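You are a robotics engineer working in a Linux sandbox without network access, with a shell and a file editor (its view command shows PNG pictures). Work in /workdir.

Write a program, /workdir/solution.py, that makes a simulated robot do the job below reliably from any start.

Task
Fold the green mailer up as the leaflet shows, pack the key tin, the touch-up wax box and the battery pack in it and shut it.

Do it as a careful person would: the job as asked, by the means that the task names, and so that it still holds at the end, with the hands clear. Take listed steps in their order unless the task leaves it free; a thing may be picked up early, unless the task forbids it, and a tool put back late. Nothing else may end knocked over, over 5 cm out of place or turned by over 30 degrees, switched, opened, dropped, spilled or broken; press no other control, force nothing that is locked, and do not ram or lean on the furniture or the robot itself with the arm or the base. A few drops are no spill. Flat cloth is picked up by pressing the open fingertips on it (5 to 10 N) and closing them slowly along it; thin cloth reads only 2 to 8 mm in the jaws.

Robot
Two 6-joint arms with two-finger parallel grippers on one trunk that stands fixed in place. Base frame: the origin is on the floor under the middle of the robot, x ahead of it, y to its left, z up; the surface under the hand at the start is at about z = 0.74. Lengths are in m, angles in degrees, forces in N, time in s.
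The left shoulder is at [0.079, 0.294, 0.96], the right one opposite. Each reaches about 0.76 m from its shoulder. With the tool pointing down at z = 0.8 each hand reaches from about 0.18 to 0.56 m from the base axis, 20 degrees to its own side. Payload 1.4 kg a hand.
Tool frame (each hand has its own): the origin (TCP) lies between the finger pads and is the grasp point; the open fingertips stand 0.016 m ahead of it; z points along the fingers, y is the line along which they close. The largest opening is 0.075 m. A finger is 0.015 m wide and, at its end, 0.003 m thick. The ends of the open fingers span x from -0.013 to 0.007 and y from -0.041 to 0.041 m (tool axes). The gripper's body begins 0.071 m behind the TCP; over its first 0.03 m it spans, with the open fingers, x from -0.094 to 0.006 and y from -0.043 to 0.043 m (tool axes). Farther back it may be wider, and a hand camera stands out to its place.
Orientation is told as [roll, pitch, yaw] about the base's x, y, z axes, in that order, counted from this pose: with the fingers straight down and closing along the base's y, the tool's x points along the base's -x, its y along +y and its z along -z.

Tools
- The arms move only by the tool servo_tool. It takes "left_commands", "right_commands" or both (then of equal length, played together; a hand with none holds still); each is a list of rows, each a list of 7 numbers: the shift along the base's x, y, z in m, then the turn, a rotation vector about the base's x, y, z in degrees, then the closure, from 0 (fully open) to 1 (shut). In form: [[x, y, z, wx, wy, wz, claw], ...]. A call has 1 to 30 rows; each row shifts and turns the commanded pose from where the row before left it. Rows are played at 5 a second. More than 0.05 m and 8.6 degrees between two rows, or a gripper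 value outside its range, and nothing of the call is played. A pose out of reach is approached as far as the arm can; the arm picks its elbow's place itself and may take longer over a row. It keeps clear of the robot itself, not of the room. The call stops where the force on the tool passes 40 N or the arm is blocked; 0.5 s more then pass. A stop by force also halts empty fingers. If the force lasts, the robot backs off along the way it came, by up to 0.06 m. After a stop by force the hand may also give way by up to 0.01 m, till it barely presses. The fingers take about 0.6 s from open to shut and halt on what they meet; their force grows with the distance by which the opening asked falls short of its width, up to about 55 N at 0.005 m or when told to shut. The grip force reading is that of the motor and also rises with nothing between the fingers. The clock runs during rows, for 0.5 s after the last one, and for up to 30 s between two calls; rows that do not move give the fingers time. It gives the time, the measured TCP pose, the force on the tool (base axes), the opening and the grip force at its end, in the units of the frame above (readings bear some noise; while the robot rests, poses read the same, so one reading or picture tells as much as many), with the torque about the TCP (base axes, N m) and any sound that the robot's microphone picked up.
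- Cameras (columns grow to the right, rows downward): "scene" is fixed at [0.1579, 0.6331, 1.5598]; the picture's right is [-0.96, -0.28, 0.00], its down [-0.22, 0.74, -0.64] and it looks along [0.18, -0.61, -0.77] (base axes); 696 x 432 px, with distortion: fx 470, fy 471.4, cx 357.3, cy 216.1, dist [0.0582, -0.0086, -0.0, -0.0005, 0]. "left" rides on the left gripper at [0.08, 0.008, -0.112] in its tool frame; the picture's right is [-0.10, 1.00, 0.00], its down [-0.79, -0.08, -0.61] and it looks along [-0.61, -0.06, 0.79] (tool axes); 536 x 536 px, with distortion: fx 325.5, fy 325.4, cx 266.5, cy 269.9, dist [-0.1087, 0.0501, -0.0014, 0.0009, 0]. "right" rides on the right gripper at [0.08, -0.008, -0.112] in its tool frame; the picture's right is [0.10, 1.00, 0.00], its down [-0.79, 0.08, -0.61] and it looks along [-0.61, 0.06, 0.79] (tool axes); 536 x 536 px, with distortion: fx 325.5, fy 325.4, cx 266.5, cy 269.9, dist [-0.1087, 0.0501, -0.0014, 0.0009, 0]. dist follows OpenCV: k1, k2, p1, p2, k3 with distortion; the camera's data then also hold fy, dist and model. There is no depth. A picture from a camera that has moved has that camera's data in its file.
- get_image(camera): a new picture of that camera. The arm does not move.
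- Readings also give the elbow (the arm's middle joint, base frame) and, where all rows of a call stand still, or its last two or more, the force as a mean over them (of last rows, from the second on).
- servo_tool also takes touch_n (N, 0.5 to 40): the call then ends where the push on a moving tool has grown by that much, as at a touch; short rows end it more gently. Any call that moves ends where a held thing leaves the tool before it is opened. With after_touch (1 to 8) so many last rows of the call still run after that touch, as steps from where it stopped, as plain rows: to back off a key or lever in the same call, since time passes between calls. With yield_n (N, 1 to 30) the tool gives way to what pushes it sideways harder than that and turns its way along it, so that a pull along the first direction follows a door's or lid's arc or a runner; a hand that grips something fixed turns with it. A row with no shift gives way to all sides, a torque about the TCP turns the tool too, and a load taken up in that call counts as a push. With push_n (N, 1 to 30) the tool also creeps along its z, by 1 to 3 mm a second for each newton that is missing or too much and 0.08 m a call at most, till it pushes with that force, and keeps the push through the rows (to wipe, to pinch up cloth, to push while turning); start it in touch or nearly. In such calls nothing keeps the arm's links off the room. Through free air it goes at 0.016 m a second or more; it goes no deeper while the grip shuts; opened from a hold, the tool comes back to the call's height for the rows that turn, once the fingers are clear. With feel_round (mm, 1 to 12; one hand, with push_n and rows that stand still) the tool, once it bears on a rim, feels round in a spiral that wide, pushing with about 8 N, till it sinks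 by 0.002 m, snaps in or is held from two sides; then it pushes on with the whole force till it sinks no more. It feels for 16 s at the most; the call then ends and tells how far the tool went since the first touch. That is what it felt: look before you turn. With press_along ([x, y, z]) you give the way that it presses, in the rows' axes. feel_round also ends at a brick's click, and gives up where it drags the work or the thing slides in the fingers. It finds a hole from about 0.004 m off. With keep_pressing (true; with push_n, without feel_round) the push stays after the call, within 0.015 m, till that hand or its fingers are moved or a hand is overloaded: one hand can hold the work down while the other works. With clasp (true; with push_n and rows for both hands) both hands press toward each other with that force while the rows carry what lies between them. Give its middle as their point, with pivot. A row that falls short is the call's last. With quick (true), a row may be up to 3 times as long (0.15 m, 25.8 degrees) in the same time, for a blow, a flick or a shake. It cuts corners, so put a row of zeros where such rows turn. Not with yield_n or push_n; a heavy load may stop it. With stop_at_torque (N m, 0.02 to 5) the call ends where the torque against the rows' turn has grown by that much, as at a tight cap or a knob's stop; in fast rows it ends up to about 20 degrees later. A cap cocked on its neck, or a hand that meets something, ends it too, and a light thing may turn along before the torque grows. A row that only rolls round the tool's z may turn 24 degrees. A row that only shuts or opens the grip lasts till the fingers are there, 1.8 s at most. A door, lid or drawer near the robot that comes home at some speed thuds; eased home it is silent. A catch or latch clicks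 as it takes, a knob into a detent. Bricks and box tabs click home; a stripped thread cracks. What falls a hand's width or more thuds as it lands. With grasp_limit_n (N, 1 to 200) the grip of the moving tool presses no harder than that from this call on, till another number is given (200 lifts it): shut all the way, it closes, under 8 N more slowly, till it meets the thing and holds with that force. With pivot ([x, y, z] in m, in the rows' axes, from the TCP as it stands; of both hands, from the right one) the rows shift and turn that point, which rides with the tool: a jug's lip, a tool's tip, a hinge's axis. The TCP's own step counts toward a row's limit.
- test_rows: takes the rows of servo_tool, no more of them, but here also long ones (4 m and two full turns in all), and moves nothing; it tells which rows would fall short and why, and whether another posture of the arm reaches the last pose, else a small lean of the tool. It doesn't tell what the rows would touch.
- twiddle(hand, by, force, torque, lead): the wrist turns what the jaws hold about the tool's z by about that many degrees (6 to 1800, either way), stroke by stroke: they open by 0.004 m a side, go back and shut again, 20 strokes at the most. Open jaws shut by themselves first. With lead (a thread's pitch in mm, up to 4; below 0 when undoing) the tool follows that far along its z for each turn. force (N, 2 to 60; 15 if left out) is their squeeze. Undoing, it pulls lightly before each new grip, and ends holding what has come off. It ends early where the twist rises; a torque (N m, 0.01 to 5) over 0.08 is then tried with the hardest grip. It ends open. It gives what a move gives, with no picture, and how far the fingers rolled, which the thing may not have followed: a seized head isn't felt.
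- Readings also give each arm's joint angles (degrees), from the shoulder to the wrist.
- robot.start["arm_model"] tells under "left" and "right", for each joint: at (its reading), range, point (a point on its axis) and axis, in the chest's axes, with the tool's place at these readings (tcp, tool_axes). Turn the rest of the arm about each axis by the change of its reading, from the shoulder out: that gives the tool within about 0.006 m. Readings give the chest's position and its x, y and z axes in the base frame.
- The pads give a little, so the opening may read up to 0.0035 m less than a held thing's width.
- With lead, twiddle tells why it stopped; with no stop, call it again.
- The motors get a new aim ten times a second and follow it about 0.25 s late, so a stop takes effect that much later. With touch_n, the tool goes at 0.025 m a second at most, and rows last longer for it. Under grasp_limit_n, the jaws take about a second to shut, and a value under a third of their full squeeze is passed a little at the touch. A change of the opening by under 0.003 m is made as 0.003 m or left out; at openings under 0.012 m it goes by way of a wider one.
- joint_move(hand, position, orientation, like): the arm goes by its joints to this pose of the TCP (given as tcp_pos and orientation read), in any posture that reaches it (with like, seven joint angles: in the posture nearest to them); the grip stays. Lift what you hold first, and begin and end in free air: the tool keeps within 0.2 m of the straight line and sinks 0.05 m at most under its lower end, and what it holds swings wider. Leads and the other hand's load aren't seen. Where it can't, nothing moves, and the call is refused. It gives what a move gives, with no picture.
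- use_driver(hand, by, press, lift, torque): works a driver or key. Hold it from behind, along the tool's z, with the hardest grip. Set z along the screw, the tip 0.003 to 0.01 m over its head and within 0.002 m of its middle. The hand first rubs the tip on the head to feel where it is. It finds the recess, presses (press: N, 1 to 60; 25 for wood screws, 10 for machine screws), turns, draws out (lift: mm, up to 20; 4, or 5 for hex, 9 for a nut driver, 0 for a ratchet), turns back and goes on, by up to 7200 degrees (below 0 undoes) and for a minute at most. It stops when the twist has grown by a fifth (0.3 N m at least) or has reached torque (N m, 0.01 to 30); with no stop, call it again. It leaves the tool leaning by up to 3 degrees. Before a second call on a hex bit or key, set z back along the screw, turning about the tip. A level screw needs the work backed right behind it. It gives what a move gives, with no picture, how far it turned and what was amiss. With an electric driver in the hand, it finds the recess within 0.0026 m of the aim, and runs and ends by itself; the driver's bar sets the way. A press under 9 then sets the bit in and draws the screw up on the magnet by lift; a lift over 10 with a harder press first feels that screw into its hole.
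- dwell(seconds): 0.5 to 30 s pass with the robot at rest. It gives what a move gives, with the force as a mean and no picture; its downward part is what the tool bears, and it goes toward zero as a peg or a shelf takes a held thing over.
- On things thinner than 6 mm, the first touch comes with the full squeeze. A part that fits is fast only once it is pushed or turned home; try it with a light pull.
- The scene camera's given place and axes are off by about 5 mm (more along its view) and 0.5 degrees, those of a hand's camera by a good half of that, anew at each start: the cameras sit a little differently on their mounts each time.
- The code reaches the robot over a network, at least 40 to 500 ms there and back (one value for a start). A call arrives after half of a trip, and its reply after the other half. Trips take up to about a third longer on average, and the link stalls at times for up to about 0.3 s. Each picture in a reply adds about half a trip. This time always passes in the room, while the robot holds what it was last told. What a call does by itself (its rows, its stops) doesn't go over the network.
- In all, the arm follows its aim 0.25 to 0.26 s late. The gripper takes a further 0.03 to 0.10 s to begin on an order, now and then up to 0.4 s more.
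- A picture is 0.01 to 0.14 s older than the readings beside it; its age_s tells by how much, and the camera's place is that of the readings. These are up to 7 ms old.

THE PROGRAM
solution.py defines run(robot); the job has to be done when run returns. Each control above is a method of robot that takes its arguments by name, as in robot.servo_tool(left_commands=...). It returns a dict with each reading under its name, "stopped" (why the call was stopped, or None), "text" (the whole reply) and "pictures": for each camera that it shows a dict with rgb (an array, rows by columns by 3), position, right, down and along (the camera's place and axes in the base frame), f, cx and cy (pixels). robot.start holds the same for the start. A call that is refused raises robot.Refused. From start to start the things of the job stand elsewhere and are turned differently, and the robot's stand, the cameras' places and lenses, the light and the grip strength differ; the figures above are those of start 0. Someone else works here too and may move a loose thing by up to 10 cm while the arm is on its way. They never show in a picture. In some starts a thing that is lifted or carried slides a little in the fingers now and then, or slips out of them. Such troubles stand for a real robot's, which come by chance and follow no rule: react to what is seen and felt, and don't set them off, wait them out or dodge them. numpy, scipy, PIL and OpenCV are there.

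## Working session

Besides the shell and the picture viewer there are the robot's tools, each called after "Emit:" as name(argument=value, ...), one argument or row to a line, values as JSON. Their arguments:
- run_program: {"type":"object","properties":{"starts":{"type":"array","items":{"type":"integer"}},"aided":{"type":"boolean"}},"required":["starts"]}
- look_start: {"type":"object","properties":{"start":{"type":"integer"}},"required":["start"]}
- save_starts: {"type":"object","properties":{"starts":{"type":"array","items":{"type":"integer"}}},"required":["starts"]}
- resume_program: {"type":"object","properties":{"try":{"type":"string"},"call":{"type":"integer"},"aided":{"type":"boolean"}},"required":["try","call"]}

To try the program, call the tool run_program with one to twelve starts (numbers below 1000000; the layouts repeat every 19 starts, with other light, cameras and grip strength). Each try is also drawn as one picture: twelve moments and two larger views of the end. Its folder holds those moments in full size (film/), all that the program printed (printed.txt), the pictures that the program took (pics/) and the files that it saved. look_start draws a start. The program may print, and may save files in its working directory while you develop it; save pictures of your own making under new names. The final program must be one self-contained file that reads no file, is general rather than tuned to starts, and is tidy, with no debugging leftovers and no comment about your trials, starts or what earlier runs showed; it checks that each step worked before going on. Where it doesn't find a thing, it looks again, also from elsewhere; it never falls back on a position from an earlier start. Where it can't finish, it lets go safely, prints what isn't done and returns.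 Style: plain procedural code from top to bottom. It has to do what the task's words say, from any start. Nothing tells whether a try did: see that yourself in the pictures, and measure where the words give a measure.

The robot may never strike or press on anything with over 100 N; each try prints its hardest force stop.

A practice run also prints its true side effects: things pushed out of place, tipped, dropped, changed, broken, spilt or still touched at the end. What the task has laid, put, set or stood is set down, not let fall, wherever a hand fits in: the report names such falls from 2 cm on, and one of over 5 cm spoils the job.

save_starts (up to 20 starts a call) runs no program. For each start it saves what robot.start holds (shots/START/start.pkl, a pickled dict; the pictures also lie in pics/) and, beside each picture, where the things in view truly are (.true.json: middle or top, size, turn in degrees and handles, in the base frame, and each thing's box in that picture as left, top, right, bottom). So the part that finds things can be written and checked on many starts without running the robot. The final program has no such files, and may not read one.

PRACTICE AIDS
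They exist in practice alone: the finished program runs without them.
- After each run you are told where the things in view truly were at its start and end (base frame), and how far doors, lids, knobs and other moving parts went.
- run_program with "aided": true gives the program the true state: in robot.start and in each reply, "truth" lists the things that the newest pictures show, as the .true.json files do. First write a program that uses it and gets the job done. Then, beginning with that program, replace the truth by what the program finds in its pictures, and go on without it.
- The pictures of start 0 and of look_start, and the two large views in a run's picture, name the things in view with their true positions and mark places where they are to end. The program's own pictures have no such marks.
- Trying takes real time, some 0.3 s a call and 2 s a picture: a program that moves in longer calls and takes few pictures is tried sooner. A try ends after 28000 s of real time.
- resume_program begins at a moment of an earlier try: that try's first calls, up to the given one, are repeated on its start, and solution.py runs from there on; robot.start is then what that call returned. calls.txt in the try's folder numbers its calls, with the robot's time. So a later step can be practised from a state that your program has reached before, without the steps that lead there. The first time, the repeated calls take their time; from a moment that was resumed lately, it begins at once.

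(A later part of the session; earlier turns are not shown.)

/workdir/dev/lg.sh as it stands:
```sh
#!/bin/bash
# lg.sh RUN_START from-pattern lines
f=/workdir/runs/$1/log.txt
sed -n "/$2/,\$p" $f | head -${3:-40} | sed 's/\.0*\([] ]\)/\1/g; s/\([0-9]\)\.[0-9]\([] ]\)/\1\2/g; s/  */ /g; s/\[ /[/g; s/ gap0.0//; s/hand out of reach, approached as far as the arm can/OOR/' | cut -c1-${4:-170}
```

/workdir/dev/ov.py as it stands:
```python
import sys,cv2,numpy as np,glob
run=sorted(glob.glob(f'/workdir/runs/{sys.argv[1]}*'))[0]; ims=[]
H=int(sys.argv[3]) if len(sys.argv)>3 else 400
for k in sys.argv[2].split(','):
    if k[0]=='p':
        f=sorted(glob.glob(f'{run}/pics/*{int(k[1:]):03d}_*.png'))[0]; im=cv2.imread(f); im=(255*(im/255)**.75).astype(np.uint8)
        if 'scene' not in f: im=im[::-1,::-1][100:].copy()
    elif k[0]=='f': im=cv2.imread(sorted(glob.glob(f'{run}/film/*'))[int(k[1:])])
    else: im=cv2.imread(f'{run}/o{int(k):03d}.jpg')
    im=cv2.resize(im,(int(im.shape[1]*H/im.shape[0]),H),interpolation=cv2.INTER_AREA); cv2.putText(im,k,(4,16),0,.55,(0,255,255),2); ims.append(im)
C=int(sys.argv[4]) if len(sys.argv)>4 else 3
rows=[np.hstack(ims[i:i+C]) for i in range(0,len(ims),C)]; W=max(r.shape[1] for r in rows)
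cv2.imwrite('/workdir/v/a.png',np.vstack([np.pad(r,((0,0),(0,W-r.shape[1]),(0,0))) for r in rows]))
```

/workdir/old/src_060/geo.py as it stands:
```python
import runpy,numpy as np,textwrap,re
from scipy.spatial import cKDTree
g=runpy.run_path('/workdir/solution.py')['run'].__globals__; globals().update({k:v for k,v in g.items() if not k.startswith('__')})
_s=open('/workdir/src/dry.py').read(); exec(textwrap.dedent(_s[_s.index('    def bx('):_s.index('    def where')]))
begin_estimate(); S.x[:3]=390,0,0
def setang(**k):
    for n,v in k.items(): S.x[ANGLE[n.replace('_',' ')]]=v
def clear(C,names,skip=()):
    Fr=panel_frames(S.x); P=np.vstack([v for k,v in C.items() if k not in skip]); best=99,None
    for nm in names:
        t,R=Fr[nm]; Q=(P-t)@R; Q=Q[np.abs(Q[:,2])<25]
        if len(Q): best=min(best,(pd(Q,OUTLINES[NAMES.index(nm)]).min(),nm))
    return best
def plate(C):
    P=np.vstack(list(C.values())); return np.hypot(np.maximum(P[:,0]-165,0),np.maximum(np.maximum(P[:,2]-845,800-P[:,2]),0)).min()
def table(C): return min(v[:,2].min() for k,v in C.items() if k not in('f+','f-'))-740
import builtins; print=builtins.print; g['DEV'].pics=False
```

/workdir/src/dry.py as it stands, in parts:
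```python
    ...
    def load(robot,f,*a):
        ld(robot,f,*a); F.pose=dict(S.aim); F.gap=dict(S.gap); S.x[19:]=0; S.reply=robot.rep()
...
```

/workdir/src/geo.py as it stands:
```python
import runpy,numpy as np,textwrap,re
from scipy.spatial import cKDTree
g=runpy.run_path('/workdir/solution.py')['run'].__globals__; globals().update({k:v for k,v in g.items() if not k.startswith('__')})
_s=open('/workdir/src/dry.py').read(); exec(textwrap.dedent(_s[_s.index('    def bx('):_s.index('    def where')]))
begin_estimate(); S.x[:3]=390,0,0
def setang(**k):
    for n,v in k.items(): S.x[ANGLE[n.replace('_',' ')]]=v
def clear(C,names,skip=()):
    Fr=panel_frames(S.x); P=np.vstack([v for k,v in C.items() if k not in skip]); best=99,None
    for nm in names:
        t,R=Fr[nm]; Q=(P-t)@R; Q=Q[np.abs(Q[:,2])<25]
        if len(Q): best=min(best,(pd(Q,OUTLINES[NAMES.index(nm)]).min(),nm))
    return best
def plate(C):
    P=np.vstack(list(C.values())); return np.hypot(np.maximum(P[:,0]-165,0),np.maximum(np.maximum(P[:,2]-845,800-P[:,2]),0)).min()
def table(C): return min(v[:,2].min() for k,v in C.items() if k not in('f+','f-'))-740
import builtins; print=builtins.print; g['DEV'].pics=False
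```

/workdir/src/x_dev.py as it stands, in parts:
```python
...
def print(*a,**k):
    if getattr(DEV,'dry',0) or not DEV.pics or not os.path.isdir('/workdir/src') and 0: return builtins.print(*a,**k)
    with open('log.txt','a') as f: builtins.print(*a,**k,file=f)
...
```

```bash
cd /workdir; dev/lg.sh 062_start4 "DONE making room" 19 150 | cut -c1-130; for s in 0 1 2 3 5 9 13 14 16; do echo "-- $s"; dev/lg.sh 062_start$s "DONE bending the left" 22 150 | grep -v "^ [0-9 ]*[lr] t" | sed -n '2p;4p;5p;8,10p' | cut -c1-120; done
```

```text
== DONE making room for the blank t 111 call 80
 #19 l t117 74/95 d[2 1 -2] box[302 6 4] T[301 1 3] 
 l t120 aim[6 -87 -24] at[14 -112 0] F[-1 1 14]
 #20 r t123 45/55 d[2 1 2] box[301 6 4] T[301 1 3] 
 r t125 aim[0 -234 -4 ] at[-1 -235 0] F[-1 0 12] gap45.9
 r t127 aim[0 -204 -1 ] at[-1 -231 0] F[-0 -11 15] gap46.8
 r t131 aim[0 -167 58] at[-2 -189 58] F[2 -7 7] gap46.5
 TRUE Rinn=59 Rtop=7 x=301 yaw=3
 #21 lr t137 455/495 d[-4 -2 0] box[303 7 4] T[301 2 3] Rinn=27
== DONE bending the right side's end up t 136 call 96
 #22 r t143 75/97 d[5 -3 -4] box[300 6 4] T[301 2 3] 
 r t146 aim[6 90 -23] at[13 115 2] F[-2 -2 15]
 #23 l t149 46/54 d[1 -1 1] box[299 7 4] T[301 2 3] 
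 l t151 aim[0 234 -4 ] at[-0 235 -0] F[-0 2 20] gap45.6
 l t153 aim[0 204 -1 ] at[-1 231 -0] F[4 11 19] gap46.8
 l t157 aim[0 167 58] at[-1 191 56] F[2 7 8] gap46.5
 TRUE Linn=59 Ltop=6
 #24 lr t163 477/509 d[-3 1 0] box[302 5 4] T[301 1 3] Linn=25
== DONE bending the left side's end up t 162 call 112
-- 0
 TRUE front=2 Linn=55 Lout=4 Ltop=6 Rinn=28 Rtop=1 x=376 y=46 tilt=25
 TRUE Linn=33 Lout=0 Ltop=1 Rwin=2 x=374
 TRUE back=7 front=35 lid=2 Rwin=11 x=383 y=55 yaw=2 tilt=36
 TRUE back=103 lid=5 x=397 y=52 yaw=-2 tilt=0
 #26 l t262 96/105 d[5 -1 0] box[389 56 -1] T[396 53 -2] Rwin=2
 TRUE back=51 Linn=62 Lout=-0 Ltop=-1 lid=1 x=391 y=44
-- 1
 TRUE Linn=53 Lout=3 Rinn=30 Rtop=1 x=401 y=7 tilt=24
 TRUE Linn=29 Lout=0 Ltop=3 Rwin=2 x=396
 TRUE back=6 front=36 lid=2 Rwin=10 x=406 y=22 yaw=2 tilt=36
 TRUE back=103 lid=5 x=419 yaw=-2 tilt=0
 #25 l t211 95/104 d[7 -2 0] box[406 26 -1] T[418 21 -2] Rwin=2
 TRUE back=49 Linn=61 Lout=-0 Ltop=0 lid=1 x=412 y=15
-- 2
 TRUE Linn=58 Lout=-2 Ltop=8 Rinn=25 Rtop=1 x=379 y=22 yaw=4 tilt=29
 TRUE Linn=31 Lout=0 Ltop=2 x=370 y=27 yaw=-5 tilt=26
 TRUE back=7 front=36 lid=2 Rwin=10 x=381 yaw=3 tilt=37
 TRUE back=97 lid=7 x=385 yaw=-3 tilt=0
 #21 l t199 93/109 d[4 3 1] box[386 18 -6] T[385 27 -4] back=46/48 Rwin=3
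 TRUE back=46 Linn=58 Ltop=-1 lid=1 x=380 y=14 yaw=-5
-- 3
 TRUE Linn=57 Ltop=8 Rinn=28 Rtop=1 x=373 y=19 yaw=4 tilt=28
 TRUE Linn=30 Lout=0 Ltop=1 x=362 y=25 yaw=-5 tilt=25
 TRUE back=7 front=35 Lfe=1 lid=2 Rwin=11 x=373 y=27 yaw=3 tilt=36
 TRUE back=100 lid=6 x=382 yaw=-2 tilt=0
 #25 l t225 88/103 d[6 6 0] box[385 17 -3] T[382 26 -2] back=46/48 Rwin=3
 TRUE back=47 Linn=59 Lout=-0 Ltop=-1 lid=1 x=378 y=9
-- 5
 TRUE Linn=56 Ltop=7 Rinn=28 Rtop=1 x=375 tilt=28
 TRUE Linn=31 Lout=0 Ltop=1 x=365 y=19 yaw=-6 tilt=25
 TRUE back=7 front=35 lid=2 Rwin=10 x=376 y=21 yaw=1 tilt=35
 TRUE back=102 lid=6 x=388 y=19 yaw=-2 tilt=0
 #25 l t230 101/111 d[6 7 0] box[386 17 -2] T[388 19 -2] Rwin=3
 TRUE back=48 Linn=60 Lout=-0 lid=1 x=384 y=8 yaw=-4
-- 9
 TRUE Linn=56 Lout=2 Rinn=28 Rtop=1 x=369 y=15 yaw=0 tilt=27
 TRUE Lfe=3 Linn=33 Lout=0 Ltop=1 Rwin=2 x=369 yaw=-4 tilt=25
 TRUE back=6 front=36 Lfe=1 lid=2 Rwin=10 x=379 y=28 yaw=2 tilt=37
 TRUE back=103 lid=6 Rwin=4 x=389 yaw=-1 tilt=0
 #24 l t191 97/104 d[4 -4 0] box[390 28 -1] T[388 29 -2] Rwin=4
 TRUE back=48 Linn=66 lid=1 x=383 y=30
-- 13
 TRUE Linn=57 Rinn=25 Rtop=2 x=412 y=37 yaw=1 tilt=31
 TRUE Linn=30 Lout=0 Ltop=2 x=401 y=34 yaw=-6 tilt=26
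 TRUE back=6 front=38 lid=2 Rwin=10 x=412 y=37 yaw=2 tilt=38
 TRUE back=102 front=33 lid=7 x=419 y=35 yaw=-5 tilt=0
 #28 l t181 97/110 d[1 7 -1] box[409 46 -4] T[418 35 -5] back=47/49 Rwin=3
 TRUE back=48 Linn=59 Ltop=-0 lid=1 x=413 y=20
-- 14
 TRUE Linn=57 Rinn=30 Rtop=1 x=395 y=55 tilt=30
 TRUE Linn=32 Lout=0 Ltop=2 x=387 yaw=-6 tilt=26
 TRUE back=6 front=38 lid=2 Rwin=10 x=399 y=57 yaw=4 tilt=39
 TRUE back=102 lid=6 x=406 y=54 yaw=-4 tilt=0
 #25 l t211 84/112 d[-3 4 0] box[404 47 -5] T[405 54 -4] back=47/50 Rwin=4/2
 TRUE back=49 Linn=59 Ltop=-1 lid=1 x=401 y=41
-- 16
 TRUE Linn=56 Ltop=7 Rinn=27 Rtop=0 x=371 y=5 yaw=-1 tilt=26
 TRUE Lfe=3 Linn=33 Lout=0 Ltop=2 Rwin=1 x=371 yaw=-6 tilt=24
 TRUE back=6 front=36 Lfe=1 lid=2 Rwin=9 x=382 y=18 yaw=3 tilt=36
 TRUE back=104 lid=4 Rwin=6 flap=-2 x=393 yaw=0 tilt=0
 #25 l t201 86/94 d[8 -5 -1] box[388 30 1] T[393 24 0] Rwin=6
 TRUE back=49 Linn=65 Ltop=-0 lid=1 x=389 y=19
```

```bash
cd /workdir; python3 - <<'E'
import json,glob
for s in range(19):
    f=glob.glob(f'/workdir/shots/{s}/pics/*scene*.true.json')
    if not f: continue
    d=json.load(open(f[0])); d=d if isinstance(d,list) else d.get('things',d)
    print(s,[(t['name'][:12],t['centre'],t.get('size'),t.get('yaw'),t.get('tilt')) for t in d if 'leaf' in t['name']])
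E
ls runs/062_start4/pics | grep png | sed -n '38,56p' | tr '\n' ' '
```

```text
0 []
1 []
2 []
3 []
4 []
5 []
6 []
7 []
8 []
9 []
10 []
11 []
12 []
13 []
14 []
15 []
16 []
17 []
18 []
115_right.png 119_right.png 124_left.png 129_left.png 133_left.png 134_right.png 142_left.png 145_scene.png 147_scene.png 150_left.png 151_scene.png 153_scene.png 156_scene.png 160_scene.png 163_left.png 171_left.png 174_scene.png 176_scene.png 183_left.png 
```

```bash
cd /workdir; python3 - <<'E'
import cv2,numpy as np
R='/workdir/runs/062_start4/pics/'
a=cv2.imread(R+'142_left.png')[::-1,::-1]
b=cv2.imread(R+'145_scene.png'); c=cv2.imread(R+'147_scene.png')
def crop(im): return cv2.resize(im[60:330,200:560],None,fx=1.5,fy=1.5)
out=np.hstack([cv2.resize(a,(405,405)),crop(b),crop(c)])
cv2.imwrite('/workdir/v/a.png',(255*(out/255)**.75).astype(np.uint8))
E
```

```text
(no output)
```

View /workdir/v/a.png

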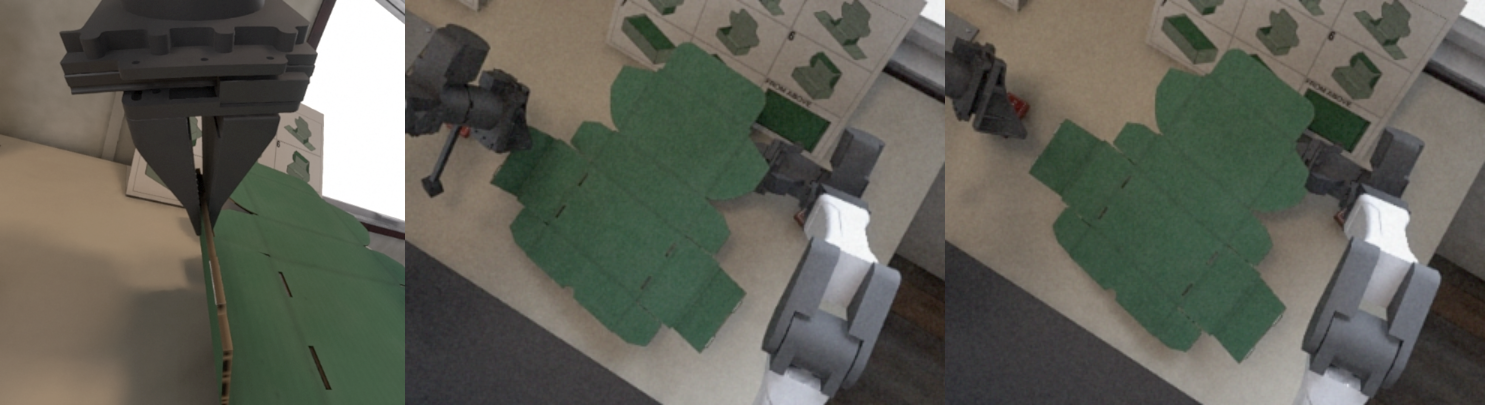

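```bash
cd /workdir; python3 - <<'E'
import json,glob
for s in range(19):
    seen={}
    for f in glob.glob(f'/workdir/shots/{s}/pics/*.true.json'):
        d=json.load(open(f)); d=d if isinstance(d,list) else d.get('things',d)
        for t in d:
            if 'mailer' not in t['name'] and t['name'] not in('key tin','touch-up wax box','battery pack'): seen[t['name']]=t
    print(s,[(n[:14],t['centre'],t.get('size'),t.get('yaw'),t.get('tilt')) for n,t in seen.items()][:3] if s in(4,0) else list(seen))
E
ls dev
```

```text
0 []
1 []
2 []
3 []
4 []
5 []
6 []
7 []
8 []
9 []
10 []
11 []
12 []
13 []
14 []
15 []
16 []
17 []
18 []
base.py
cal0.py
calfit.pkl
crops.py
dry.py
e1.py
e2.py
e3.py
e4.py
e5.py
e6.py
e7.py
ed.py
f_fold_pinchlift.py
fit0.py
flat.py
geo.py
grip.py
kin.py
lg.sh
mk.sh
move.py
ortho.npy
ortho.py
ov.py
peekfit.py
rect.py
rp.py
sheet.py
slot.py
t.py
table_test.py
thing_test.py
tops.py
```

```bash
cd /workdir; python3 - <<'E'
import cv2,numpy as np,json
R='/workdir/runs/062_start4/pics/'
d=json.load(open(R+'145_scene.json'))
A=np.array([d['right'],d['down'],d['along']]).T; P=np.array(d['position'])*1000
K=np.array([[d['f'],0,d['cx']],[0,d['fy'],d['cy']],[0,0,1]])
def ray(u,v):
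    p=cv2.undistortPoints(np.array([[[u,v]]],float),K,np.array(d['dist']))[0,0]; return A@np.r_[p,1]
for uv in ((335,89),(482,160)):
    r=ray(*uv); print(P+r*(740-P[2])/r[2])
im=cv2.imread(R+'145_scene.png'); cv2.imwrite('/workdir/v/a.png',cv2.resize(im[0:200,300:600],None,fx=2.5,fy=2.5))
E
```

```text
[626.52565274 216.8380743  740.        ]
[ 659.15068827 -200.98003267  740.        ]
```

View /workdir/v/a.png

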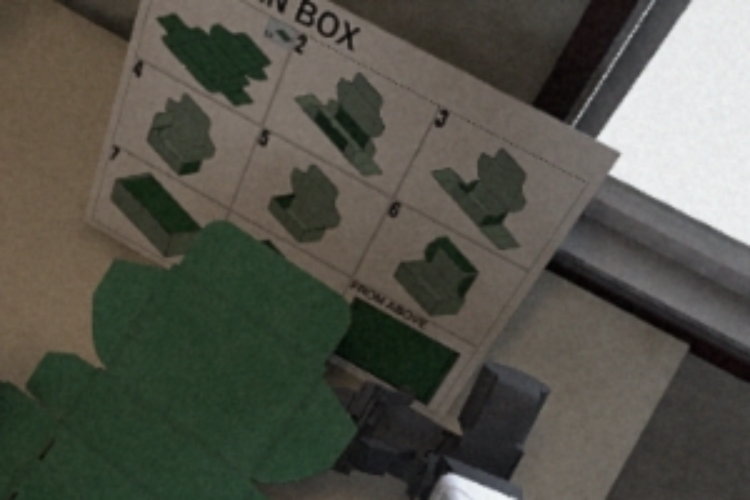

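```bash
cd /workdir; dev/lg.sh 062_start14 "DONE locking the left" 44 130 | head -36; echo; dev/lg.sh 062_start3 "DONE locking the left" 30 130 | sed -n '8,26p'; cat dev/rp.py; python3 dev/ov.py 062_start5 29 400 1
```

```text
== DONE locking the left side t 534 call 296
 key [620 352 57] 1 0.66 [619 364 -122]
 tou [585 -195 -53] 0.42 0.48 [583 -169 126]
 bat [488 -227 -78] 0.73 [506 -209 1]
 tou [575 -182 -55] 0.37 0.53 [583 -169 126]
 tou [575 -182 -55] 0.42 0.68 [583 -169 126]
 key [623 355 57] 1 0.74 [619 364 -122]
 key [622 356 58] 1 0.74 [619 364 -122]
 l t560 aim[214 304 6] at[213 305 6 ] F[7 -1 0]
packing the key tin: the key tin is not held
 key [625 291 57] 1 0.95 0.79 0.66 [626 303 -122]
 key [572 -146 -70] 0.42 0.83 0.41 0.48 [626 303 -122]
 key [628 293 58] 1 0.63 0.99 0.73 [626 303 -122]
 key [628 294 56] 1 0.57 0.57 0.73 [626 303 -122]
 l t579 aim[220 242 6] at[220 241 11 ] F[-3 1 0] gap41.3
 #51 l t587 108/167 d[-2 -1 0] box[409 53 0] T[411 60 1] Ltop=90/82 Linn=90/98 Rtop=93/81 Rinn=93/98
 l t591 aim[2 48 10] at[1 49 15] F[-1 -0 2] gap41.3
 key [440 101 -88] 0.54 0.43 0.23 0.52 [413 110 -180]
== DONE packing the key tin t 597 call 330
 tou [578 -185 -56] 0.55 0.64 0.53 0.99 [583 -169 126]
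 tou [577 -184 -55] 0.54 0.63 0.47 0.99 [583 -169 126]
 r t610 aim[168 -237 6] at[165 -240 5] F[0 1 0] gap31.3
 tou [409 -185 0] 0.56 0.63 0.39 0.96 [421 -174 2]
 tou [409 -184 1] 0.57 0.63 0.63 0.96 [421 -174 2]
packing the touch-up wax box: the touch-up wax box is not where it was
 tou [415 -185 2] 0.75 0.68 0.58 0.79 [421 -174 2]
 tou [415 -184 -1] 0.60 0.57 0.09 0.82 [421 -174 2]
 r t639 aim[5 -236 6] at[8 -235 7] F[2 0 3] gap31.3
 #52 r t645 124/158 d[0 3 -1] box[409 49 0] T[411 60 1] Ltop=90/82 Rtop=93/81 Rinn=93/98
 r t649 aim[2 -52 9] at[3 -52 13] F[1 3 8] gap31.3
== DONE packing the touch-up wax box t 655 call 363
 bat [498 -223 -1] 1 [506 -209 1]
 bat [496 -220 1] 0.98 [506 -209 1]
 r t670 aim[85 -269 6] at[87 -269 6] F[-1 0 2] gap29.4
 #53 r t676 126/168 d[0 -2 -2] box[409 49 0] T[411 60 1] Ltop=90/82 Linn=90/98 Rtop=93/81 Rinn=93/98
 r t680 aim[2 -4 7] at[3 -3 10 ] F[2 4 6] gap29.4

 key [543 249 54] 0.70 0.49 [537 262 -125]
 tou [499 -248 1] 0.45 0.69 [505 -235 2]
 key [545 250 53] 1 0.61 [537 262 -125]
 l t569 aim[143 223 6] at[146 222 6] F[4 -1 3] gap41.5
 key [511 266 1] 1 0.60 [502 277 1]
 key [522 263 0] 1 0.63 [502 277 1]
 key [522 264 -2] 1 0.62 [502 277 1]
 l t587 aim[120 235 6] at[121 236 7 ] F[1 0 -0] gap41.5
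 #51 l t592 0/165 FAIL d[0 0 0] box[398 30 -1] T[356 -108 14] Ltop=90/80 Linn=90/99 Rtop=93/88
 l t596 aim[2 48 10] at[2 47 10] F[0 0 2] gap41.5
 key [390 76 -1] 1 0.72 [387 87 0]
== DONE packing the key tin t 602 call 348
 tou [502 -250 1] 0.64 0.83 [505 -235 2]
 r t615 aim[107 -278 6] at[120 -275 16] F[-5 -1 9]
packing the touch-up wax box: the touch-up wax box is not held
 tou [388 127 -1] 0.65 0.46 0.50 0.78 [510 -227 2]
 tou [462 -252 15] 0.39 0.51 0.45 0.84 [510 -227 2]
 tou [465 -259 -5] 0.63 0.91 0.79 0.97 [510 -227 2]
 tou [507 -241 1] 0.65 0.85 0.60 0.78 [510 -227 2]
"""replay helpers"""
import sys; sys.path.insert(0,'/workdir/src')
from geo import *
import pickle,glob
def restore(run,k):
    run=sorted(glob.glob(f"/workdir/runs/{run}*"))[0]
    x0,c0,seen,reply,sh,unsure,truth=pickle.load(open(f'{run}/o{k:03d}.pkl','rb'))
    S.reply=reply; shots=[]
    for name,lens,q,gap in sh:
        S.x,S.cov,S.seen_at=x0.copy(),c0.copy(),dict(seen)
        s=g['_make']({'pictures':{name:lens}},name); s.q,s.gap=q,gap; S.x,S.cov,S.seen_at=x0.copy(),c0.copy(),dict(seen); s.clear=clear_view(s); shots.append(s)
    T={TN[n[13:]]:t['now'] for n,t in truth.items() if n[13:] in TN and 'now' in t}; m=truth.get('green mailer')
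    return shots,unsure,T,(np.array([m['centre'][0]*1000,m['centre'][1]*1000,m['yaw']+90]) if m else None)
def report(tag,q,T,m,lim=3.5):
    print(tag,f'q{q:.2f} {S.found.sum():.0f}/{S.shown.sum():.0f}',np.round(S.x[:3]-m).astype(int) if m is not None else '',' '.join(f'{short(n)}={angle(n):.0f}/{v:.0f}' for n,v in T.items() if abs(angle(n)-v)>lim))
def show(shots,f='/workdir/v/a.png',scale=1.5):
    ims=[overlay(s,scale) for s in shots]; H=max(i.shape[0] for i in ims)
    cv2.imwrite(f,np.hstack([np.pad(i,((0,H-i.shape[0]),(0,0),(0,0))) for i in ims])[...,::-1])
```

View /workdir/v/a.png

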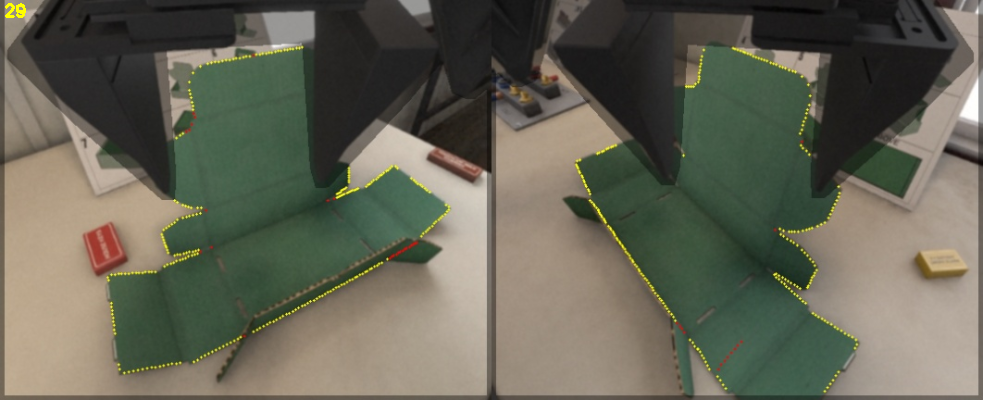

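```bash
cd /workdir; grep -c FAIL runs/062_start*/log.txt; for s in 0 1 13 14 16; do grep FAIL runs/062_start$s/log.txt | cut -c1-120; done; python3 - <<'E'
import re,glob,numpy as np
for s in (0,1,2,3,13,14,16):
    L=open(f'/workdir/runs/062_start{s}/log.txt').read().split('\n')
    out=[]
    for l in L:
        m=re.match(r' #(\d+) (\w+) t(\d+) (\d+)/(\d+)',l)
        if m and int(m[5]) and (int(m[4])+10)/(int(m[5])+20)<.62 and 'FAIL' not in l: out.append(f'#{m[1]}{m[2]}:{m[4]}/{m[5]}')
    print(s,out)
E
cat src/dall.sh src/dry_hooks.py; sed -n 1,137p src/dry.py
```

```text
runs/062_start0/log.txt:0
runs/062_start1/log.txt:0
runs/062_start13/log.txt:0
runs/062_start14/log.txt:1
runs/062_start16/log.txt:0
runs/062_start2/log.txt:5
runs/062_start3/log.txt:4
runs/062_start4/log.txt:3
runs/062_start5/log.txt:0
runs/062_start9/log.txt:0
 #63 lr t790 120/360 FAIL d[0 0 0] box[396   1  -1] T[364 21 -24] flap=148/98 Ltop=94/81 Linn=93/98 Lwin=95/103 Rtop=94/
0 ['#9r:128/210']
1 ['#45l:65/102']
2 ['#1s:171/276']
3 []
13 []
14 ['#43l:50/90', '#46l:62/98', '#48r:40/66', '#49l:63/101', '#55l:36/63']
16 ['#7l:28/45', '#64r:65/137', '#65l:36/78']
#!/bin/bash
( python3 dry.py 0,1,2,3,4,5,6,7,8,9 "$@" > /tmp/d1.txt 2>&1 & python3 dry.py 10,11,12,13,14,15,16,17,18 "$@" > /tmp/d2.txt 2>&1; wait )
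cat /tmp/d1.txt /tmp/d2.txt | grep -v "^   " | cut -c1-200 | tr '\n' ';' | sed 's/;\([0-9][0-9]* \)/\n\1/g; s/DRY //g; s/\.//g; s/  */ /g; s/\[ /[/g; s/ dry ok//g; s/aside //g' | cut -c1-260; echo
import sys as _sys
DEV.marks=[]
def pushing(h,point,R,force,tip=TIP):
    p=at(point,R,tip); L=_sys._getframe(1).f_locals; L2=_sys._getframe(2).f_locals; fn=_sys._getframe(1).f_code.co_qualname.split('.')[0]
    ang={'sweep_lid':lambda:{'back':L['a']},'fold_front':lambda:{'front':L['a']},'fold_ears':lambda:{L2['ear']:L['e']}}.get(fn)
    if 'angles' in L and isinstance(L['angles'],dict): DEV.marks.append((h,p[0],dict(L['angles'])))
    elif ang and np.linalg.norm(force)>0: DEV.marks.append((h,p[0],ang()))
    return p

if os.environ.get('SOFT'):
    def aim_for(h,pose):
        sp=arm_angles(h,*pose)[1]
        if sp<4:
            import traceback; k='>'.join(f.name for f in traceback.extract_stack() if f.filename.endswith('solution.py') and f.name not in('run','line','arc','glide','swing','slide'))+' '+h[0]
            DEV.reach[k]=min(DEV.reach.get(k,9),round(sp))
        return arm_pose(h,arm_angles(h,*pose)[0])
    DEV.reach={}
    import atexit; atexit.register(lambda:print('   REACH',DEV.reach))

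_sa,_pc,_sb=set_aside,pull_closer,slide_blank
def set_aside(t,*a):
    p=t.place.copy(); _sa(t,*a); print('DRY aside',t.name[:3],p.round(),t.place.round())
def pull_closer(h,t):
    p=t.place.copy(); _pc(h,t); print('DRY pull',t.name[:3],p.round(),t.place.round())
_ft=find_table
def find_table(shots): _ft(shots[-3:])
_say=say
def squeeze(h,force): set_gap(h,0); S.reply[h+'_finger_gap']=.009; S.clicks=2*(force<20 and 0)
_push=push
def push(h,poses,step):
    r=_push(h,poses,step)
    if _sys._getframe(1).f_code.co_name=='palm' and _sys._getframe(1).f_locals['force']>30: S.clicks=2
    return r
"""kinematic dry run of solution.py with clearance log.  dry.py START [-c] [-v]"""
import sys,pickle,json,os,runpy,io,contextlib,traceback,numpy as np
from scipy.spatial import cKDTree,ConvexHull
from scipy.spatial.transform import Rotation
LOW={}
def main(n,coll,verbose):
    os.makedirs('/tmp/dry',exist_ok=True); os.chdir('/tmp/dry')
    g=runpy.run_path('/workdir/solution.py')['run'].__globals__; S=g['S']; H=g['HANDS']; g['DEV'].pics=False; g['DEV'].dry=True
    st=pickle.load(open(f'/workdir/shots/{n}/start.pkl','rb')); T={}
    for c in ['scene','left','right']:
        for t in json.load(open(f'/workdir/shots/{n}/pics/000_{c}.true.json'))['things']: T[t['name']]=t
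    g['DEV'].T=T; m=T['green mailer']; log={}; snaps={}
    def bx(x,y,z,d=9):
        G=np.stack(np.meshgrid(*[np.linspace(a,b,max(2,int(abs(b-a)/d)+1)) for a,b in (x,y,z)],indexing='ij'),-1)
        k=np.ones(G.shape[:3],bool); k[1:-1,1:-1,1:-1]=False; return G[k]
    def local(h,gap):
        out={}
        for s,nm in((1,'f+'),(-1,'f-')):
            P=[]
            for z in np.r_[np.arange(16,-20,-3.),np.arange(-20,-72,-5.)]:
                x0=np.interp(-z,[-16,40,66],[-6,-50,-94]); t=np.interp(-z,[-16,0,45,66],[2.5,6,22,22])
                for x in np.linspace(x0,6,max(3,int((6-x0)/7))): P+=[(x,s*gap/2,z),(x,s*(gap/2+t*np.interp(x,[-94,-20],[.5,1])),z)]
            out[nm]=np.array(P)
        a=np.radians(np.arange(0,360,20)); s=g['SIDE'][h]
        out['body']=np.vstack([bx((-94,6),(-45,45),(-101,-71))]+[np.c_[-44+31*np.cos(a),31*np.sin(a),a*0+z] for z in range(-105,-200,-12)])
        out['cam']=np.vstack([bx((76,102),(-13+8*s,13+8*s),(-134,-108)),bx((-14,80),(-6,6),(-130,-118))])
        return out
    cache={}
    def cloud(h,p,R,gap):
        k=(h,round(gap/2)); cache.setdefault(k,None)
        if cache[k] is None: cache[k]=local(h,2*k[1])
        C={a:b@R.T+p for a,b in cache[k].items()}; q=g['arm_angles'](h,p,R)[0]; _,_,P,ax=g['arm_chain'](h,q); w=p-R@[44,0,166.3]; tb=g['tube']
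        C['wrist']=np.vstack([tb(w-30*g['SIDE'][h]*ax[4],w+90*g['SIDE'][h]*ax[4],30),tb(w,P[3],34)]); C['fore']=np.vstack([tb(P[3],(P[2]+P[3])/2,38),tb(P[2],(P[2]+P[3])/2,40)]); return C
    def pd(P,V):
        E=np.roll(V,-1,0)-V; d=P[:,None,:2]-V
        t=np.clip((d*E).sum(-1)/(E*E).sum(-1),0,1); e=np.linalg.norm(d-t[...,None]*E,axis=-1).min(1)
        z=np.abs(P[:,2])-1.4
        return np.where(g['inside'](P[:,:2],V),z,np.hypot(e,np.maximum(z,0)))
    def where():
        fs=[f for f in traceback.extract_stack() if f.filename.endswith('solution.py') and f.name not in('f','play','_play','move','push','travel','glide','swing','set_gap','run','<dictcomp>','slide','hop','press','hold')] or [f for f in traceback.extract_stack() if f.name=='run']
        return '>'.join(f.name for f in fs[:-1][-1:])+'>'+fs[-1].name+'['+fs[-1].line[:34]+']'
    class F:
        start=dict(st,truth=list(T.values())); t=0; calls=0; Refused=KeyboardInterrupt
        pose={h:g['read_pose'](st,h) for h in H}; gap={h:75. for h in H}
        def rep(s):
            r={k:v for k,v in st.items() if k!='pictures'}; r['time']=round(s.t,1); s.calls+=1; r['stopped']=None
            for h in H:
                p,R=s.pose[h]; low=min((p+R@[x,y*s.gap[h]/2,16])[2] for x in(-6,6) for y in(-1,1))
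                r[h+'_tcp_pos']=list((p+[0,0,max(0,741.5-low)])/1000); r[h+'_orientation']=list(Rotation.from_matrix(R@g['DOWN']).as_euler('xyz',degrees=True)); r[h+'_finger_gap']=max(s.gap[h],2.5,S.carried.size[1] if getattr(S,'carried',0) else 0)/1000; r[h+'_contact_force']=[0,0,20*(low<747.5)]
            return r
        def servo_tool(s,**k):
            rows={h:np.array(k[h+'_commands']) for h in H if h+'_commands' in k}; tag=where(); L=log.setdefault(tag,{})
            for i in range(len(next(iter(rows.values())))):
                s.t+=.2
                for h,a in rows.items():
                    assert len(a)<=30 and np.linalg.norm(a[i,:3])<.05 and np.linalg.norm(a[i,3:6])<8.6
                    p,R=s.pose[h]; s.pose[h]=p+a[i,:3]*1000,g['turn'](a[i,3:6])@R; s.gap[h]=75*(1-a[i,6])
                    sp=g['arm_angles'](h,*s.pose[h])[1]
                    if sp<4: L[h[0]+' range']=min(L.get(h[0]+' range',99),sp)
                if not coll: continue
                C={h:cloud(h,*s.pose[h],s.gap[h]) for h in H}; x=S.x.copy()
                for h in rows:
                    P=np.vstack(list(C[h].values())); P=P[P[:,2]<740+34]-[x[0],x[1],740]
                    if len(P): LOW.setdefault(tag,[]).append(P)
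                for h in H:
                    near=[(np.linalg.norm(p-s.pose[h][0]),k) for k,(hh,p,a) in enumerate(g['DEV'].marks) if hh==h]
                    if near and min(near)[0]<10 and any(w in tag for w in('sweep','fold_front','fold_ears','press_ear','wrap','shut','lower')):
                        for nm,v in g['DEV'].marks[min(near)[1]][2].items(): x[g['ANGLE'][nm]]=v
                Fr=g['panel_frames'](x)
                def put(k,d,lim):
                    if d<lim:
                        if d<L.get(k,99)-.5: snaps[tag+' '+k]=(C,Fr)
                        L[k]=min(L.get(k,99),d)
                d,j=cKDTree(np.vstack(list(C['left'].values()))).query(np.vstack(list(C['right'].values())),distance_upper_bound=40); i2=d.argmin()
                if d[i2]<32:
                    nm=lambda h,i:np.repeat(list(C[h]),[len(v) for v in C[h].values()])[i]
                    put(f"l.{nm('left',j[i2])}~r.{nm('right',i2)}",d[i2],32)
                for h in rows:
                    for k2,P in C[h].items():
                        put(f'{h[0]}.{k2}/plate',np.hypot(np.maximum(P[:,0]-165,0),np.maximum(np.maximum(P[:,2]-845,800-P[:,2]),0)).min(),16)
                        if k2[0]!='f' or k2=='fore': put(f'{h[0]}.{k2}/table',P[:,2].min()-740,22)
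                        if coll>1 or k2 not in('f+','f-'):
                            for nm,V in zip(g['NAMES'],g['OUTLINES']):
                                t,R=Fr[nm]; Q=(P-t)@R; Q=Q[np.abs(Q[:,2])<12]
                                if len(Q): put(f'{h[0]}.{k2}/{g["short"](nm)}',pd(Q,V).min(),8 if k2 not in('f+','f-') else 3)
            s.t+=.7; return s.rep()
        def dwell(s,seconds): s.t+=seconds; return s.rep()
        def get_image(s,camera): return {'pictures':{camera:st['pictures'][camera]},'time':s.t}
    g['DEV'].quiet=True
    def track(shot,enough):
        if S.cov[g['ANGLE']['lid'],g['ANGLE']['lid']]>900: S.x[g['ANGLE']['lid']]=90
        if S.cov[g['ANGLE']['front'],g['ANGLE']['front']]>900 and g['angle']('front')>60: S.x[:3]+=eval(os.environ.get('OFF','-25,-10,-12'))
        S.cov=np.eye(61)*.1
        S.found=np.full(17,50); S.shown=np.full(17,55); return .9
    g['track']=track; g['match_mailer']=lambda *a:(np.array([m['centre'][0]*1000,m['centre'][1]*1000,m['yaw']+90]),1); g['find_fingertips']=lambda s:True; g['peek']=lambda *a,**k:None
    def spot_thing(shots,thing,*a):
        if thing.place is None: t=T[thing.name]; thing.place=np.array([t['centre'][0]*1000,t['centre'][1]*1000,t['yaw']])
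        else: thing.place=thing.place.copy()
        return True
    g['spot_thing']=spot_thing
    ld=g['load']
    def load(robot,f,*a):
        ld(robot,f,*a); F.pose=dict(S.aim); F.gap=dict(S.gap); S.x[19:]=0; S.reply=robot.rep()
    g['load']=load
    if os.path.exists('/workdir/src/dry_hooks.py'): exec(open('/workdir/src/dry_hooks.py').read(),g)
    f=F(); buf=io.StringIO()
    try:
        with contextlib.redirect_stdout(buf): g['run'](f)
        print(n,'dry ok',round(f.t),f.calls)
    except Exception as e:
        tb=traceback.extract_tb(e.__traceback__); print(n,repr(e),[(x.name,x.lineno) for x in tb if x.filename.endswith('solution.py')],tb[-1].line[:100])
    if verbose: print(buf.getvalue())
    else: print(''.join(l+'\n' for l in buf.getvalue().splitlines() if 'ot done' in l or ': ' in l or 'DRY' in l),end='')
    for tag,L in log.items():
        if L: print('  ',tag,' '.join(f'{k}:{v:.0f}' for k,v in L.items()))
    if '-l' in sys.argv:
        np.save('/tmp/low.npy',np.vstack([p for P in LOW.values() for p in P]))
        for tag,P in LOW.items():
            P=np.vstack(P); P=P[np.abs(P[:,1])>140]
            if len(P): print('LOW',tag,P.min(0).round(),P.max(0).round())
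    want=[x[2:] for x in sys.argv if x.startswith('-p')]
    if want:
        import cv2,re; rows=[]
        for w in want:
            k=[k for k in snaps if re.search(w,k)][0]; C,Fr=snaps[k]; o,A=g['mailer_frame'](); views=[]
            for ax,c in (((1,0),(0,-10)),((0,2),(-10,140)),((1,2),(0,140))):
                im=np.full((330,480,3),255,np.uint8); sg=-1 if ax[0]==1 else 1
                px=lambda P:np.rint(np.c_[240+sg*(((P-o)@A)[:,ax[0]]-c[0]),165-(((P-o)@A)[:,ax[1]]-c[1])]).astype(np.int32)
                for nm,V in zip(g['NAMES'],g['OUTLINES']): cv2.polylines(im,[px(Fr[nm][0]+V@Fr[nm][1][:,:2].T)],True,(0,150,0),1)
                for h in H:
                    for part,P in C[h].items():
                        for Q in ([P] if part not in('body','wrist') else [P[:-144],P[-144:]] if part=='body' else [P[:60],P[60:]]): cv2.polylines(im,[cv2.convexHull(px(Q))],True,(200,0,0) if h=='left' else (0,0,200),1)
                cv2.putText(im,k[-40:] if not views else 'XYZ'[ax[0]]+'XYZ'[ax[1]],(3,12),0,.45,(0,0,0)); views.append(im)
            rows.append(np.hstack(views))
        cv2.imwrite('/workdir/v/a.png',np.vstack(rows))
a=sys.argv[1:]
for n in (range(19) if a[0]=='all' else map(int,a[0].split(','))): main(n,2 if '-f' in a else '-c' in a,'-v' in a)
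```

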